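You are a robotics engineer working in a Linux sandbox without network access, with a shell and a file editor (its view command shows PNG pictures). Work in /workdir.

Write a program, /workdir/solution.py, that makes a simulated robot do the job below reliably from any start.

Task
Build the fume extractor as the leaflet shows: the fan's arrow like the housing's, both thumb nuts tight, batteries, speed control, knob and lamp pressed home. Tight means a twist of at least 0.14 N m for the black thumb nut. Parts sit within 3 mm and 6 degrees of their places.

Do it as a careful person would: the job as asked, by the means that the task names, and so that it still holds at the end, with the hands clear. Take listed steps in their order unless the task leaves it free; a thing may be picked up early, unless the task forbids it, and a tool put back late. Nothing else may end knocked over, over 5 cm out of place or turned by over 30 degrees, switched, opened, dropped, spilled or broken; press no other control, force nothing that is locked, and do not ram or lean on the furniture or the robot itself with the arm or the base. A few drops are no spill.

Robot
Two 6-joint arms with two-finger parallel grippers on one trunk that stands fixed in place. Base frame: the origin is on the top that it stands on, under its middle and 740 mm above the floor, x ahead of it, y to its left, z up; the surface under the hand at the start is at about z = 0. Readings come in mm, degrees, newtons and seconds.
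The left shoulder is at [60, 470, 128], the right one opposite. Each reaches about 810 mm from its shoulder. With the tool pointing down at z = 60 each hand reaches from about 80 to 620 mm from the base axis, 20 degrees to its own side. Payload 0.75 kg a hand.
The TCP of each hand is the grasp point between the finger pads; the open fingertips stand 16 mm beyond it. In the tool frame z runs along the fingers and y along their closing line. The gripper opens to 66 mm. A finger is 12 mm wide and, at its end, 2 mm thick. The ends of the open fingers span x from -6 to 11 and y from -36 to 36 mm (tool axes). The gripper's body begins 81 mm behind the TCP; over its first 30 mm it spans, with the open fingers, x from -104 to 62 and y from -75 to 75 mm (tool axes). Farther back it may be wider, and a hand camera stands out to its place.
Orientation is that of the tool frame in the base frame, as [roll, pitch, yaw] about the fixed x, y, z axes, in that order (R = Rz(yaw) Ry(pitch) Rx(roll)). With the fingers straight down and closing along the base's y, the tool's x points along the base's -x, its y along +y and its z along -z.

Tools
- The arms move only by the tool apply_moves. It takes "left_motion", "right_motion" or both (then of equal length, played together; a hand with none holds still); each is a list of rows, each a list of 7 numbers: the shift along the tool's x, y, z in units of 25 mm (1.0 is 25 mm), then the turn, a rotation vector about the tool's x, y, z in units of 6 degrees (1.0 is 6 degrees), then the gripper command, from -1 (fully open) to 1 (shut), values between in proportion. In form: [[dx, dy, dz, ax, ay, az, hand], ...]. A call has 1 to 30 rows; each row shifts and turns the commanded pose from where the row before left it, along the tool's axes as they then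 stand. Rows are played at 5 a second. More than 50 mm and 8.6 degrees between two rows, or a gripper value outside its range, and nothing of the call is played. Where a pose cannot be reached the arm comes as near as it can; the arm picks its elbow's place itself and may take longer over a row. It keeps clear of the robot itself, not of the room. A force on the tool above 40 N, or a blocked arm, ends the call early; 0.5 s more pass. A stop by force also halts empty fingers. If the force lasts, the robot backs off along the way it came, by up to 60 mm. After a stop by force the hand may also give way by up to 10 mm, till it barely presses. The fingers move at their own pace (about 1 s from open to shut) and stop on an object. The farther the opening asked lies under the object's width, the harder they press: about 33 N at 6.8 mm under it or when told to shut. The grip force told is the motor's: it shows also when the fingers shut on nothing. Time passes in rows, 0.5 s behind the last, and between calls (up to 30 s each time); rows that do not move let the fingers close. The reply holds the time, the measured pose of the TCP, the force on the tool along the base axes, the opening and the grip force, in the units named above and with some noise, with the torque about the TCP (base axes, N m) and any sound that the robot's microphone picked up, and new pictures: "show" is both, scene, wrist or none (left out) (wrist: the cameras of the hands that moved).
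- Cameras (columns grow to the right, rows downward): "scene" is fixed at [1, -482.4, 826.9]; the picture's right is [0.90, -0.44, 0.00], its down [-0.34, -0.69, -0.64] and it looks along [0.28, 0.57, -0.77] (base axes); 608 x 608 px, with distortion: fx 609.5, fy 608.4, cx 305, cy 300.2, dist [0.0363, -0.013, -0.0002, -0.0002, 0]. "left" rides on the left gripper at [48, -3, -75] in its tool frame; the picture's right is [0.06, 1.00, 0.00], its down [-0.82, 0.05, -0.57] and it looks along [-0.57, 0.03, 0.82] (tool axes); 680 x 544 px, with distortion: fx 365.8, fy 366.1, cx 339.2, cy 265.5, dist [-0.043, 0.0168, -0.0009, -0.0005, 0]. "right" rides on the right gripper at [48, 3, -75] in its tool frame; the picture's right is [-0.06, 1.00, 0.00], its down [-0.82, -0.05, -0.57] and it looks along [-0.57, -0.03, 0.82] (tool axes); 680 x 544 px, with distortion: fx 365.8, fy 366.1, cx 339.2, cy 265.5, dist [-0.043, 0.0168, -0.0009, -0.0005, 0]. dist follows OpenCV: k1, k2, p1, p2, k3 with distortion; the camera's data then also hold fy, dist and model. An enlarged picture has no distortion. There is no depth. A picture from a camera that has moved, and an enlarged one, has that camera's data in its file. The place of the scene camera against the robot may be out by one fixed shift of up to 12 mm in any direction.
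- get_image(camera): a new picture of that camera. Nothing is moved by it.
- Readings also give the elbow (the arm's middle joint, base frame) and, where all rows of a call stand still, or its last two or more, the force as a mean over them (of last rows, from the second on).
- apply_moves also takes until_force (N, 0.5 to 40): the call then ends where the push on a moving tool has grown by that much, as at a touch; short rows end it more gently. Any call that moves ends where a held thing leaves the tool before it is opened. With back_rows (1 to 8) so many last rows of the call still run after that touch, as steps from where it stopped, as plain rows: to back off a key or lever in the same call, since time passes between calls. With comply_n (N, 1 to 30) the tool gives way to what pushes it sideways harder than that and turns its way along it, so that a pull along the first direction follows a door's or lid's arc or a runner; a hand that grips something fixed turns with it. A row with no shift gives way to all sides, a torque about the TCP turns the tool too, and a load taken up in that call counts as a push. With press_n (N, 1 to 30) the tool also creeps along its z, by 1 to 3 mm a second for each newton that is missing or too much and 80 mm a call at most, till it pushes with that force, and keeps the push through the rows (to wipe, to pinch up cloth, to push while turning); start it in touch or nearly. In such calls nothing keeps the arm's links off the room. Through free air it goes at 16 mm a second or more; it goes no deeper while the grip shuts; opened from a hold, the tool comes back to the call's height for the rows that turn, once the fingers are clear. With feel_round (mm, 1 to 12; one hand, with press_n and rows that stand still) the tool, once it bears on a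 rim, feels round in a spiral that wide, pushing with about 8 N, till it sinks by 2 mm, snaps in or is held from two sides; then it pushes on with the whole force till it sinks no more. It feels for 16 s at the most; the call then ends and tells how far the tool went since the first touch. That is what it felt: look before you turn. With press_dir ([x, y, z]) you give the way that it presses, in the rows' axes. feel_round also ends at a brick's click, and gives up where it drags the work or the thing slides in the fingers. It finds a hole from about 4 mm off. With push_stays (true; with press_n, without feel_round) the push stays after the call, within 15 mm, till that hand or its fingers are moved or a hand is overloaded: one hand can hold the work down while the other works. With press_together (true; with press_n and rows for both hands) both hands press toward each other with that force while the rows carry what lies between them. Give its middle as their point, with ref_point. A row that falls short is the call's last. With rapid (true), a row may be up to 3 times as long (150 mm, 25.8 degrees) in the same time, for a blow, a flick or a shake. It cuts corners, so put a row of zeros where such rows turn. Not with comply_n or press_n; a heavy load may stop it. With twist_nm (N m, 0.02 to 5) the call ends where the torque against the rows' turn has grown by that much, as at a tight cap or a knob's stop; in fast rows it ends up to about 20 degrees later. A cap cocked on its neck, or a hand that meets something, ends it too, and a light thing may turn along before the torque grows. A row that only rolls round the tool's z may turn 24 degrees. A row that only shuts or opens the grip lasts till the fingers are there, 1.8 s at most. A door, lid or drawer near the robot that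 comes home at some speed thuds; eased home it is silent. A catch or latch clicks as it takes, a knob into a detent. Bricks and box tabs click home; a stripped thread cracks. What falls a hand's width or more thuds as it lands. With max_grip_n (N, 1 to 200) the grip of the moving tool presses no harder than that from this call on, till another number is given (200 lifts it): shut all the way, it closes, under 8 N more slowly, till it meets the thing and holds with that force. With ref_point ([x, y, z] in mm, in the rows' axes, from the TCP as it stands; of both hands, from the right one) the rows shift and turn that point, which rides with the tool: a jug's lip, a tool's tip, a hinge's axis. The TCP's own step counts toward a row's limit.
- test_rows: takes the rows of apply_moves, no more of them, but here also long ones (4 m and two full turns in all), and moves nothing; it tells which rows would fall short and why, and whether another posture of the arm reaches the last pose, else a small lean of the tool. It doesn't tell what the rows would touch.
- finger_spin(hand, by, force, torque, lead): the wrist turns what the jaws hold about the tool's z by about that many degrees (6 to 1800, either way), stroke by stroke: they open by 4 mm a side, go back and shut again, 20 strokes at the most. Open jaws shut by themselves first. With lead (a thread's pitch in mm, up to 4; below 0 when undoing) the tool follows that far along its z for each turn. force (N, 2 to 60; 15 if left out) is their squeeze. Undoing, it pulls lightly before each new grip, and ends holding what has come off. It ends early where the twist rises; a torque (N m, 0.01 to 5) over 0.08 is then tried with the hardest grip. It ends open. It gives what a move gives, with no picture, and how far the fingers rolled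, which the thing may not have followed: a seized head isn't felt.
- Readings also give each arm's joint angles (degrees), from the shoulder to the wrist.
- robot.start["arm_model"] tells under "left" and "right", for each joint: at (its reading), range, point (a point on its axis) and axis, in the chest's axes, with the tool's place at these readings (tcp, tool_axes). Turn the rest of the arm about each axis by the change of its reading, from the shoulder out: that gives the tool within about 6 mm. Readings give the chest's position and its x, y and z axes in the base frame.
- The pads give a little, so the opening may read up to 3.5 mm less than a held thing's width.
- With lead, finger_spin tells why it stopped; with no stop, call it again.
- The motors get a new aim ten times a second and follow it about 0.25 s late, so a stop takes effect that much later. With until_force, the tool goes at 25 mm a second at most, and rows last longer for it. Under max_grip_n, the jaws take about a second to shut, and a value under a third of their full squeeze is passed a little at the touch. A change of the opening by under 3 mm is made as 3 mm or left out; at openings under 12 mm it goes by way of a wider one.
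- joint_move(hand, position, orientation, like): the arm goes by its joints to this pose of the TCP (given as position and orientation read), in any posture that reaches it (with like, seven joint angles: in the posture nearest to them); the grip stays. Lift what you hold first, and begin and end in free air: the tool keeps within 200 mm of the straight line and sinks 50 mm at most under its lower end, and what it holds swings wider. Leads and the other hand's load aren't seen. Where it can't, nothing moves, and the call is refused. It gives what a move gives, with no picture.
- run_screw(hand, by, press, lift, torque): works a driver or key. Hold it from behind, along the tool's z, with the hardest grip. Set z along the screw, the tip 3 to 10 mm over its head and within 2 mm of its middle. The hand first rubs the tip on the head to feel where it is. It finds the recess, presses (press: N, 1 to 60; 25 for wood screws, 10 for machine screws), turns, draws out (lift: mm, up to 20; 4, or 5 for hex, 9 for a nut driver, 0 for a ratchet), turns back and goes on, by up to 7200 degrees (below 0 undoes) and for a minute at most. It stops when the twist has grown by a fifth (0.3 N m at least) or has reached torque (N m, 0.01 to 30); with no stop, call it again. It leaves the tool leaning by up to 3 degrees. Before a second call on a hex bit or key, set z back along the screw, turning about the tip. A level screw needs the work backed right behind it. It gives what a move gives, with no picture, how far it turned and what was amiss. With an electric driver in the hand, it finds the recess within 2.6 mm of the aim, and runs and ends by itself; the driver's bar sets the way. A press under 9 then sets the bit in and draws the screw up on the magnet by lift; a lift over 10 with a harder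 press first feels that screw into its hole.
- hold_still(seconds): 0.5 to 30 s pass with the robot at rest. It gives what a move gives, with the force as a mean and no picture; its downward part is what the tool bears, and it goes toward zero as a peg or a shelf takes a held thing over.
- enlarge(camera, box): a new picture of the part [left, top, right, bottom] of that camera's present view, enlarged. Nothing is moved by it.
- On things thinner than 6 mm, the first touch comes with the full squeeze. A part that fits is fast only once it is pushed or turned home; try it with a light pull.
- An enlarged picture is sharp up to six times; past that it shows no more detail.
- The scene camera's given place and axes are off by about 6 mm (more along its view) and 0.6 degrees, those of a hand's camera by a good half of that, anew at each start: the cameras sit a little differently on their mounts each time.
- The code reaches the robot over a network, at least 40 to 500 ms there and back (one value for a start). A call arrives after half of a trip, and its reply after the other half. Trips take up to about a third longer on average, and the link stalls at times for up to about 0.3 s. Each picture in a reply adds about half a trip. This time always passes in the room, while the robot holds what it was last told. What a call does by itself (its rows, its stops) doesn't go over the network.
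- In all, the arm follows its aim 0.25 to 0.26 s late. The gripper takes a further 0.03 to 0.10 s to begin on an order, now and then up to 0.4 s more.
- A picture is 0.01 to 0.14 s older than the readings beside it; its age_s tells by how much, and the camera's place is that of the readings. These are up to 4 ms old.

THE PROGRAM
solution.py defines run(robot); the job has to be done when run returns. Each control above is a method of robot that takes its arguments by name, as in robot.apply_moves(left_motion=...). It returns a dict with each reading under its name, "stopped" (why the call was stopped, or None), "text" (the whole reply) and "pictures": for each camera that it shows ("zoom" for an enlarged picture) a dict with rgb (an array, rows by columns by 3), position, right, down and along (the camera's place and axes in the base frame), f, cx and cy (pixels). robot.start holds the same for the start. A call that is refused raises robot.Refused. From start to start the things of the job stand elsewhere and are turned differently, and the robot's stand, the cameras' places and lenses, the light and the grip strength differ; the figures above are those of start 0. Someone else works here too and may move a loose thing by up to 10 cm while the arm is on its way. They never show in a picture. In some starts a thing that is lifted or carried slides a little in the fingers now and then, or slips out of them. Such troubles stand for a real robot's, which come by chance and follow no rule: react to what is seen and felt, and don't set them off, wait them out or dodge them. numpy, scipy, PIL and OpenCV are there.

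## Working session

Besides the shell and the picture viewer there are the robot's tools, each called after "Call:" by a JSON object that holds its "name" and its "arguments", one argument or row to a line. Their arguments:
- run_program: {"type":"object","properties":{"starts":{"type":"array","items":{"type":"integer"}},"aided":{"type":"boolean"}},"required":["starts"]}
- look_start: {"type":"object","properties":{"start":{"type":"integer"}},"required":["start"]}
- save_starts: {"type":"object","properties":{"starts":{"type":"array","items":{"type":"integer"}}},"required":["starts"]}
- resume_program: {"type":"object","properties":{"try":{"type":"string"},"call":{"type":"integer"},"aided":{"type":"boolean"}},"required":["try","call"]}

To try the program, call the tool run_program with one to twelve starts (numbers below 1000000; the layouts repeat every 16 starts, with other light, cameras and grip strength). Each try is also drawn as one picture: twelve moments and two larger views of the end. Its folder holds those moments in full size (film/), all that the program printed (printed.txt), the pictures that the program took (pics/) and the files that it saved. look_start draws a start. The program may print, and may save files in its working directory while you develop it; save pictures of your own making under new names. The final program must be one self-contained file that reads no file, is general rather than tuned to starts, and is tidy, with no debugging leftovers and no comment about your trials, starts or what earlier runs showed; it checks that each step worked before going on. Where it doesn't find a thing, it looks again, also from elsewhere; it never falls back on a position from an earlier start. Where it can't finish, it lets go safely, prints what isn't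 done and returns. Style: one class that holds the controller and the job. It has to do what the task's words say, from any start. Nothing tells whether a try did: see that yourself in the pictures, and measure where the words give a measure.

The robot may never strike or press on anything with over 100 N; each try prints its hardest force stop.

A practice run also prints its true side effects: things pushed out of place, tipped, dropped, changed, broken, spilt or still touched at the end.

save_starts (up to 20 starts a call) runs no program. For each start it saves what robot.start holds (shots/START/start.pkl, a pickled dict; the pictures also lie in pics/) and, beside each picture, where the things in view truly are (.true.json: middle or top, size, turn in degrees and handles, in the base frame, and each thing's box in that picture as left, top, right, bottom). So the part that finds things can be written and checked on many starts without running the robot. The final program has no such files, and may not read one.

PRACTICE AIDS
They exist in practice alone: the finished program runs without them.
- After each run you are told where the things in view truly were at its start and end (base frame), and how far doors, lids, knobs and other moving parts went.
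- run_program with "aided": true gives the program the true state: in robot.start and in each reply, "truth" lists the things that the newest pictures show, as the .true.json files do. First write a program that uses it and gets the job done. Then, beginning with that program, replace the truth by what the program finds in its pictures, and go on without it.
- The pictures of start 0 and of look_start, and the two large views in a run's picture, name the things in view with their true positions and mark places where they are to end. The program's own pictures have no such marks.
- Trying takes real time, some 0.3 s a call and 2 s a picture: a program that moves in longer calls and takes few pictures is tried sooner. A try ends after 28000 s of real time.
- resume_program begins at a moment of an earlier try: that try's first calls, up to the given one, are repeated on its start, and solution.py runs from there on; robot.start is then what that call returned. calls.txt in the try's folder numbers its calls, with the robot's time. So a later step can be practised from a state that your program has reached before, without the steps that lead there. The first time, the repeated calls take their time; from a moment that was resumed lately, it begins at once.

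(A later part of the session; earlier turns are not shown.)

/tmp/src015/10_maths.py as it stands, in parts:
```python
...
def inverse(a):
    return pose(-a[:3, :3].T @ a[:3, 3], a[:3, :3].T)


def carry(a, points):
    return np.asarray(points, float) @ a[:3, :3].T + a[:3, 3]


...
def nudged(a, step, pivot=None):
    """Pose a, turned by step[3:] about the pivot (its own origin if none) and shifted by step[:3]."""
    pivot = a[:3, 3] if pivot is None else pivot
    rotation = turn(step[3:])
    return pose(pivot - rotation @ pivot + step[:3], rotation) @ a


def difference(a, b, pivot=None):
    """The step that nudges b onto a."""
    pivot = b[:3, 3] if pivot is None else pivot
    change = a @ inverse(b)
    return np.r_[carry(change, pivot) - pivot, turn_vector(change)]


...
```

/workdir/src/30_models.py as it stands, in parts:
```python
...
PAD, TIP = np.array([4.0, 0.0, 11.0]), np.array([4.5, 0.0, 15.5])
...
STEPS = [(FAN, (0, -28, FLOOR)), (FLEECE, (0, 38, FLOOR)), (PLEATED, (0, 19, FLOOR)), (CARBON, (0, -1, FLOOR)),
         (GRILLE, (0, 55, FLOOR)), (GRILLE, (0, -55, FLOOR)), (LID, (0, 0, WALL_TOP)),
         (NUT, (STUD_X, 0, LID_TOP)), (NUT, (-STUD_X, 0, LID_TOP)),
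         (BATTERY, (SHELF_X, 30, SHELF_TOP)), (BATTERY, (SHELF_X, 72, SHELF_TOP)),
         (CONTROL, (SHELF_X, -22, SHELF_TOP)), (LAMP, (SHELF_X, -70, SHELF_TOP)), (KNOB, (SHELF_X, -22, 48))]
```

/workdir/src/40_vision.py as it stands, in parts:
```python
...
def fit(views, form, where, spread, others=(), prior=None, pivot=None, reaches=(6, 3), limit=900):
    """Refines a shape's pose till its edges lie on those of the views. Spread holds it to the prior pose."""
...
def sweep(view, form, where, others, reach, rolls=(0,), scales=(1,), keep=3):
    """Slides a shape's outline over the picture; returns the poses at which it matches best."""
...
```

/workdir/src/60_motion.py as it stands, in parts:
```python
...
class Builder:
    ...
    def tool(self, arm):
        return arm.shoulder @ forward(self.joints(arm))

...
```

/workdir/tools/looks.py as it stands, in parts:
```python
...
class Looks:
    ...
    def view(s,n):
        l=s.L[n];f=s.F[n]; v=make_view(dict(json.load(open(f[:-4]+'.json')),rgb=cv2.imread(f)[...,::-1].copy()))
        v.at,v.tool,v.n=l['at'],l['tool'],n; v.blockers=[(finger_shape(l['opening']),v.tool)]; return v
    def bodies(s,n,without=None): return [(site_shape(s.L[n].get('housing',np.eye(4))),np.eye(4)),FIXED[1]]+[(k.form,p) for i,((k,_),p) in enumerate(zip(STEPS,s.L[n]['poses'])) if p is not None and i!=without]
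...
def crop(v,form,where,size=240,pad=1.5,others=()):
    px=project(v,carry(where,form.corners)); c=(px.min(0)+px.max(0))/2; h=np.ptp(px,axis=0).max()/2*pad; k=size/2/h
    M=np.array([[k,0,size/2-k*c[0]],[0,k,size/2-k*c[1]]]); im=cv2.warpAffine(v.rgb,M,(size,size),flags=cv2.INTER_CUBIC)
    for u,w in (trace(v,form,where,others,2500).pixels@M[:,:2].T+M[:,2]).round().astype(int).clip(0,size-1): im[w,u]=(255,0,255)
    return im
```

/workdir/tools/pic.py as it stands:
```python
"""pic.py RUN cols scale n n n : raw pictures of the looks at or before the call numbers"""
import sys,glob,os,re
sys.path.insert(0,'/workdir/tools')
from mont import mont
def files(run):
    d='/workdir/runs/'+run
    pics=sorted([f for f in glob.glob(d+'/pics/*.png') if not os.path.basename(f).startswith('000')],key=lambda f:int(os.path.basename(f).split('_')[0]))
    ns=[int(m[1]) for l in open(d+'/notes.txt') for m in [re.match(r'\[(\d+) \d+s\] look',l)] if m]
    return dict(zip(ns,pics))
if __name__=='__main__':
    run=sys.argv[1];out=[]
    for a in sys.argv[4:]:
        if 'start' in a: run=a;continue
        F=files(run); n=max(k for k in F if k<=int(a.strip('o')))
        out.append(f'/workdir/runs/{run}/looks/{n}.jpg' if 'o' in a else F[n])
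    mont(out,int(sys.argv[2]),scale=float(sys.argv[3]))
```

View /workdir/pics/m.png

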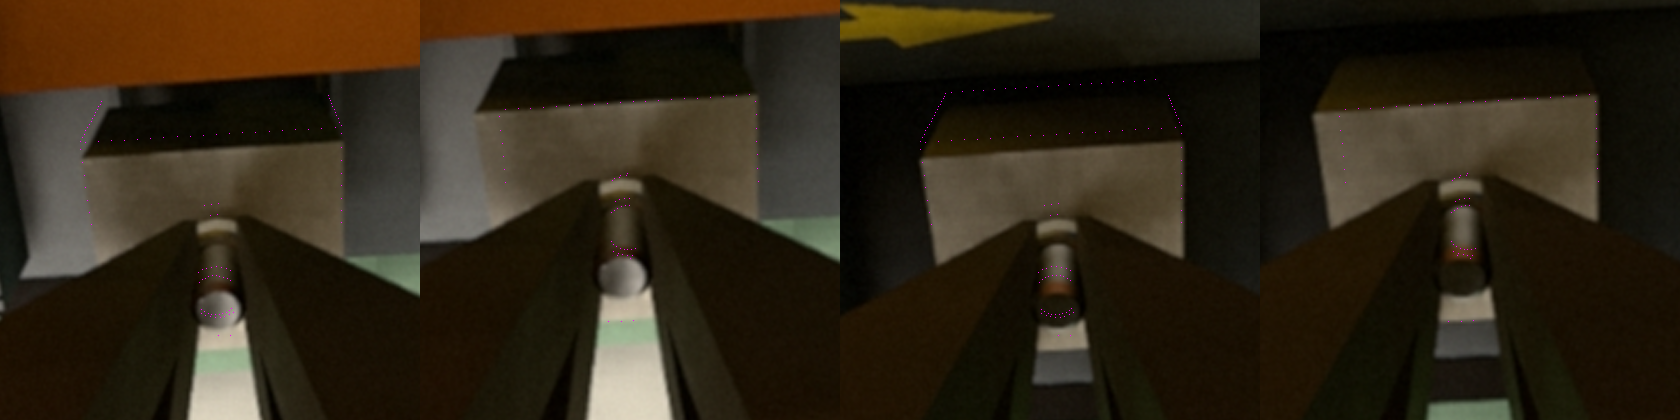

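```bash
cd /workdir && cat > tools/loadtest.py <<'E'
exec(open('/workdir/tools/looks.py').read())
def held_fit(view, form, expected, others):
    axes = np.kron(np.eye(2), view.tool[:3, :3])
    hold = axes @ np.diag(np.array([3, 0.7, 3, 1, 4, 1.5]) ** -2) @ axes.T + np.diag([1.0, 1, 0, 0, 0, 0])
    pivot = carry(view.tool, PAD)
    def worth(result):
        slid = difference(result.pose, expected, pivot)
        return np.sqrt(result.count) * (result.score - 0.3) * np.exp(-np.linalg.norm(slid / [40, 40, 40, 60, 60, 60]))
    best = fit([view], form, expected, hold, others, pivot=pivot, reaches=(8, 4, 3), limit=400)
    if best.score < 0.72:
        starts = [nudged(expected, np.r_[-slide * Z, twist * view.tool[:3, 1]], pivot) for slide, twist in itertools.product((0, 4, 8), (0, -8, 8, -16, 16))]
        starts += sweep(view, form, expected, others, 30, (-3, 0, 3), (0.94, 1, 1.06), 4)
        for start in starts:
            other = fit([view], form, start, hold, others, expected, pivot, (10, 5, 3), 400)
            best = max(best, other, key=worth)
    return best
if __name__=='__main__':
  for run in sys.argv[1:]:
    L=Looks(run); N=sorted(L.L); S=[]; t0=time.time()
    old={int(l.split()[0][1:]):l for l in open(f'/workdir/runs/{run}/notes.txt') if ' load ' in l}
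    for n in N:
        l=L.L[n]
        if n not in old: continue
        i,h=l['held']; v=L.view(n); kind=STEPS[i][0]
        r=held_fit(v,kind.form,v.tool@h,L.bodies(n,i)); new=difference(inverse(v.tool)@r.pose,h,PAD)
        o=np.array(old[n].split('change')[1].split('total')[0].strip(' []').split(),float); S.append(r.score)
        if np.abs(new-o).max()>1.5 or np.abs(new).max()>3 or r.score<.6: print(run[4:],n,kind.name[:6],'old',old[n].split()[3],o.round(1),'new',round(r.score,2),round(r.count),new.round(1))
    print(run,np.mean(S).round(3),round(time.time()-t0),'s')
E
(python3 tools/loadtest.py 017_start1 017_start2 017_start4 > /tmp/o1 & python3 tools/loadtest.py 017_start6 017_start9 017_start10 > /tmp/o2; wait); cat /tmp/o1 /tmp/o2 | sed 's/  */ /g'
```

```text
start1 166 carbon old 0.75 [ 0.6 0. 6.9 -0. -0. -0. ] new 0.75 292 [ 0.5 0.1 7. 0. 0. -0. ]
start1 215 grille old 0.64 [-0. -0. 0.7 -0.1 0.3 -0. ] new 0.86 178 [ 1.3 -0. 5.8 -0.1 0.4 -0. ]
start1 217 grille old 0.65 [ 0. 0. -0. -0. -0. -0.] new 0.87 178 [1.3 0.1 5.1 0. 0.1 0. ]
017_start1 0.817 29 s
start2 408 thumb old 0.66 [-1.3 -0.5 -1.9 -0. 4.3 0. ] new 0.71 31 [-1.6 -0.4 -1.2 0.1 1. 0.1]
017_start2 0.775 46 s
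start4 81 fan old 0.57 [-0.3 0. -1. 0.5 1. 0. ] new 0.57 146 [-0.3 0. -0.9 0.5 1. 0. ]
start4 83 fan old 0.56 [ 0.1 -0. -0.2 0.3 0.3 -0. ] new 0.6 147 [ 1. -0.2 -1.9 -0. 1.7 -0.5]
start4 516 batter old 0.92 [ 0.9 -0. 0.8 -0.3 3.9 -0.1] new 0.92 113 [ 0.9 -0. 0.8 -0.3 3.9 -0.1]
start4 645 speed old 0.75 [ -1.4 1. 6.1 -0.7 -17.6 -0.2] new 0.69 45 [ -0.5 0.5 1.5 -0.3 -12.9 -0.3]
start4 801 lamp old 0.60 [ 0.6 0.1 -0.8 -0.2 3.5 0.2] new 0.66 79 [-0.1 -0. 0.2 0.1 -0.2 -0.1]
017_start4 0.822 14 s
start6 50 fan old 0.66 [-0.6 0.4 4.6 0.1 0.8 0.4] new 0.66 131 [-0.7 0.3 4.6 0.2 0.8 0.4]
017_start6 0.817 18 s
start9 184 grille old 0.75 [-2.8 -0.2 6.6 -1.1 2.5 -0.3] new 0.75 142 [-2.8 -0.2 6.5 -1.1 2.5 -0.3]
start9 238 lid old 0.68 [ 0.4 0.2 3. 0.1 -0.4 0.2] new 0.73 216 [ 0.5 0.2 3. -0. -0.7 0.3]
start9 681 speed old 0.67 [ 0. 0.3 -0.3 -0.1 0.5 -0.1] new 0.76 59 [ 1.4 0.7 1.5 -0.5 -13. -0.2]
start9 723 lamp old 0.63 [ 0.7 -0. -0.5 0. -3.7 -0.1] new 0.65 76 [ 0. -0.1 0.1 0. 0.2 -0. ]
017_start9 0.79 24 s
start10 232 grille old 0.63 [-1. 0.2 1.7 0. 0.5 -0.5] new 0.71 155 [-1.6 0.3 -1.5 0.3 -0.4 -0.4]
start10 234 grille old 0.67 [-0.2 0. 0.2 0.1 0.1 0. ] new 0.86 157 [-1.4 -0.2 -1.6 -0.2 1.1 -0. ]
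start10 262 lid old 0.58 [ 0.3 -0. -2.8 0.2 -1.9 -0.2] new 0.72 223 [-1.8 -0. -2.5 0.3 -0.8 -0.2]
017_start10 0.779 42 s
```

```bash
cd /workdir && sed -i 's|slid / \[40, 40, 40, 60, 60, 60\]|slid / [30, 30, 30, 14, 14, 14]|; s|itertools.product((0, 4, 8), (0, -8, 8, -16, 16))|itertools.product((-3, 0, 3, 6, 9), (0, -10, 10))|' tools/loadtest.py && cat > /tmp/c.py <<'E'
exec(open('/workdir/tools/loadtest.py').read().split("if __name__")[0])
ims=[]
for run,n in (('017_start4',645),('017_start9',681),('017_start2',660),('017_start4',801),('017_start2',408)):
    L=Looks(run); n=min(k for k in L.L if k>=n and L.L[k]['held']); v=L.view(n); i,h=L.L[n]['held']; O=L.bodies(n,i); form=STEPS[i][0].form
    r=held_fit(v,form,v.tool@h,O); print(run,n,round(r.score,2),round(r.count),difference(inverse(v.tool)@r.pose,h,PAD))
    ims.append(crop(v,form,r.pose,others=O,pad=1.5,size=360))
cv2.imwrite('/workdir/pics/m.png',np.hstack(ims)[...,::-1])
E
python3 /tmp/c.py
```

```text
017_start4 645 0.46 65 [-1.11  0.15 -1.39  0.03 -0.65 -0.27]
017_start9 681 0.75 39 [ 0.01  0.31 -0.16 -0.09  0.18 -0.13]
017_start2 660 0.95 43 [ 0.28  0.29 -0.29 -0.14  0.84 -0.11]
017_start4 801 0.66 78 [-0.08 -0.01  0.23  0.08 -0.13 -0.15]
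017_start2 408 0.71 31 [-1.57 -0.43 -1.18  0.09  0.99  0.08]
```

View /workdir/pics/m.png

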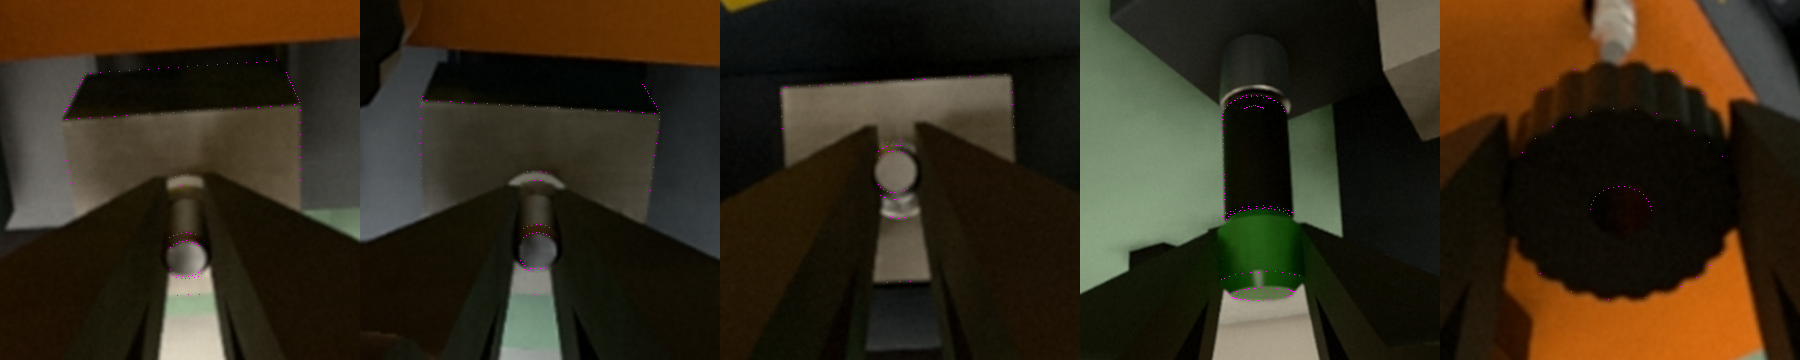

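```bash
cd /workdir && ls && wc -l src/*.py
```

```text
dev
keep
pics
runs
shots
solution.py
src
start0
tools
    80 src/10_maths.py
   129 src/20_solids.py
   207 src/30_models.py
   225 src/40_vision.py
   272 src/45_finding.py
   140 src/50_arm.py
    48 src/55_room.py
   233 src/60_motion.py
   153 src/70_looking.py
    82 src/75_inventory.py
    90 src/80_planning.py
   118 src/85_handling.py
    89 src/86_sliding.py
   153 src/87_fitting.py
   123 src/90_job.py
     4 src/99_end.py
  2146 total
```

```bash
cd /workdir && cat src/85_handling.py && cat tools/loadtest.py
```

```text
    # ------------------------------------------------------------ handling

    def widest_gap(self, maps, tool, width, gaps):
        """The widest of some gaps by which the fingers can stand off a part without meeting anything."""
        fitting = [gap for gap in gaps if clearance(maps, tool[None], *gripper_points(width + gap))[0] > 0]
        return max(fitting[0] if fitting else gaps[-1], 12.5 - width)

    def sight_part(self, arm, part, reaches):
        """Looks at a part from where the hand is. Returns its pose as the hand has to meet it."""
        view = self.look(arm)
        result = judged([view], part.kind, part.pose, self.bodies(part), [4, 4, 1, 1.5, 1.5, 5], reaches)
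        if result.belief > 0.5:
            part.pose = nearest_twin(part.kind, result.pose, part.pose)
        elif not self.relocate([view], part):
            if result.belief < 0.38:
                raise Lost(f"the {part.kind.name} is not where it was", part)
            part.pose = nearest_twin(part.kind, result.pose, part.pose)
        return self.tool(arm) @ inverse(view.tool) @ part.pose

    def pick(self, move):
        """Takes a part from where it lies and lifts it clear."""
        arm, part, kind = self.use(move.arm), move.part, move.part.kind
        hold = inverse(part.pose) @ move.pick
        up = unit(Z - move.pick[2, 1] * move.pick[:3, 1])
        gap = self.widest_gap(self.maps(part), move.pick, move.width, (22, 16, 12, 9, 7))
        tips = carry(move.pick, gripper_points(move.width + gap)[0])[:, 2].min()
        clear = carry(part.pose, kind.form.corners)[:, 2].max() - tips + 4
        arm.opening = OPEN
        self.travel(arm, self.within_reach(arm, shifted(move.pick, up * (clear + 22))))
        first = self.sight_part(arm, part, (14, 7, 3))
        if np.abs(difference(first @ hold, move.pick)).max() > 9:
            raise Trouble(f"the {kind.name} has shifted")
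        arm.opening = min(move.width + gap, OPEN)
        self.glide(arm, shifted(first @ hold, up * clear), 12.0, still=2)
        goal = self.sight_part(arm, part, (7, 3)) @ hold
        point = carry(goal, PAD)
        self.settle(arm, shifted(goal, up * clear), point + up * clear, within=min(1.2, gap / 8))
        self.glide(arm, goal, 7.0)
        if self.settle(arm, goal, point, within=0.9, tries=3) > 3.5:
            raise Trouble(f"the fingers do not get to the {kind.name}")
        in_hand = inverse(self.tool(arm)) @ goal @ inverse(hold)
        self.set_opening(arm, 0)
        if not max(move.width - 4.5, 1.5) < arm.width < move.width + 2:
            raise Lost(f"the fingers missed the {kind.name}", part)
        squeezed = in_hand @ hold
        in_hand = nudged(in_hand, np.r_[-carry(squeezed, PAD)[1] * Y, turn_vector(swing(squeezed[:3, 1], Y))],
                         carry(squeezed, PAD))
        arm.held = Record(part=part, in_hand=in_hand, width=move.width)
        part.origin, part.pose = part.pose, None
        self.lift(arm, 22.0, up)

    def within_reach(self, arm, tool):
        """The joints for a tool pose; if it is out of reach, for the same point with the tool leaning a little."""
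        toward = unit(np.cross(Z, arm.shoulder[:3, 3] - tool[:3, 3]))
        options = self.joints_for(arm, np.array([nudged(tool, np.r_[0, 0, 0, toward * lean], carry(tool, PAD))
                                                 for lean in np.arange(0, 25, 1.5)]))
        return options[np.minimum(leeway(options), 1).argmax()]

    def lift(self, arm, height, up=Z):
        start = self.tool(arm)
        path = np.array([self.within_reach(arm, shifted(start, up * h)) for h in np.linspace(0, height, 8)])
        self.follow(arm, paced(np.unwrap(path, axis=0, period=360), 10.0), learn=False)

    def sight_load(self, arm):
        """Measures how the held part sits in the fingers, where it may have slid."""
        held, view = arm.held, self.look(arm)
        kind, axes = held.part.kind, np.kron(np.eye(2), view.tool[:3, :3])
        hold = axes @ np.diag(np.array([3, 0.7, 3, 1, 4, 1.0]) ** -2) @ axes.T + np.diag([1.0, 1, 0, 0, 0, 0])
        pivot, expected = carry(view.tool, PAD), view.tool @ held.in_hand
        best = fit([view], kind.form, expected, hold, self.bodies(), pivot=pivot, reaches=(8, 4, 3), limit=400)
        if best.score < 0.55:
            for slide, twist in itertools.product((0, 4, 8), (0, -7, 7, -15, 15)):
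                start = nudged(expected, np.r_[-slide * Z, twist * view.tool[:3, 1]], pivot)
                other = fit([view], kind.form, start, hold, self.bodies(), pivot=pivot, reaches=(12, 5, 3), limit=200)
                best = other if other.score > best.score + 0.04 else best
        if best.score > 0.35:
            held.in_hand = inverse(view.tool) @ best.pose
        return best.score

    def push(self, arm, goal, force, rows=4, speed=6.0):
        """Moves the tool down toward a pose, with a force that builds up on the last part of the way."""
        start = self.tool(arm)
        step = difference(goal, start)
        path = paced(self.joints_for(arm, np.array([nudged(start, step * s) for s in np.linspace(0, 1, 12)])), speed)
        press = np.outer(np.r_[np.zeros(len(path)), np.linspace(0, force, rows + 1)[1:]], [0, 0, -1, 0, 0, 0])
        return self.follow(arm, np.vstack([path, np.tile(path[-1], (rows, 1))]), still=2, press=press)

    def relax(self, arm):
        """Takes all force off the tool, where it is."""
        self.follow(arm, np.tile(self.joints(arm), (2, 1)), learn=False)

    def release(self, arm):
        """Lets go of the held part and draws the fingers up clear of it."""
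        kind, tool = arm.held.part.kind, self.tool(arm)
        width = np.ptp(kind.form.corners @ arm.held.in_hand[1, :3]) if kind.round else arm.held.width
        opening = width + self.widest_gap(self.maps(), tool, width, (16, 12, 9, 6, 4))
        part = self.give_up_load(arm)
        self.set_opening(arm, opening)
        tips = carry(tool, gripper_points(round(opening))[0])[:, 2].min()
        self.lift(arm, carry(part.pose, kind.form.corners)[:, 2].max() - tips + 20)

    def bring(self, arm, goal, height):
        """Carries the held part to some height over a pose, and returns the nearest twin of that pose."""
        held = arm.held
        self.travel(arm, self.within_reach(arm, shifted(goal @ inverse(held.in_hand), Z * height)), 36.0)
        self.sight_load(arm)
        return nearest_twin(held.part.kind, goal, self.tool(arm) @ held.in_hand)

    def put_down(self, arm, goal):
        goal = self.bring(arm, goal, 22)
        tool = goal @ inverse(arm.held.in_hand)
        self.glide(arm, shifted(tool, 5 * Z), 8.0)
        self.settle(arm, shifted(tool, 5 * Z), within=1.5, tries=2)
        self.push(arm, shifted(tool, -Z), 1.5, rows=1, speed=3.0)
        self.relax(arm)
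        self.release(arm)

exec(open('/workdir/tools/looks.py').read())
def held_fit(view, form, expected, others):
    axes = np.kron(np.eye(2), view.tool[:3, :3])
    hold = axes @ np.diag(np.array([3, 0.7, 3, 1, 4, 1.5]) ** -2) @ axes.T + np.diag([1.0, 1, 0, 0, 0, 0])
    pivot = carry(view.tool, PAD)
    def worth(result):
        slid = difference(result.pose, expected, pivot)
        return np.sqrt(result.count) * (result.score - 0.3) * np.exp(-np.linalg.norm(slid / [30, 30, 30, 14, 14, 14]))
    best = fit([view], form, expected, hold, others, pivot=pivot, reaches=(8, 4, 3), limit=400)
    if best.score < 0.72:
        starts = [nudged(expected, np.r_[-slide * Z, twist * view.tool[:3, 1]], pivot) for slide, twist in itertools.product((-3, 0, 3, 6, 9), (0, -10, 10))]
        starts += sweep(view, form, expected, others, 30, (-3, 0, 3), (0.94, 1, 1.06), 4)
        for start in starts:
            other = fit([view], form, start, hold, others, expected, pivot, (10, 5, 3), 400)
            best = max(best, other, key=worth)
    return best
if __name__=='__main__':
  for run in sys.argv[1:]:
    L=Looks(run); N=sorted(L.L); S=[]; t0=time.time()
    old={int(l.split()[0][1:]):l for l in open(f'/workdir/runs/{run}/notes.txt') if ' load ' in l}
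    for n in N:
        l=L.L[n]
        if n not in old: continue
        i,h=l['held']; v=L.view(n); kind=STEPS[i][0]
        r=held_fit(v,kind.form,v.tool@h,L.bodies(n,i)); new=difference(inverse(v.tool)@r.pose,h,PAD)
        o=np.array(old[n].split('change')[1].split('total')[0].strip(' []').split(),float); S.append(r.score)
        if np.abs(new-o).max()>1.5 or np.abs(new).max()>3 or r.score<.6: print(run[4:],n,kind.name[:6],'old',old[n].split()[3],o.round(1),'new',round(r.score,2),round(r.count),new.round(1))
    print(run,np.mean(S).round(3),round(time.time()-t0),'s')
```

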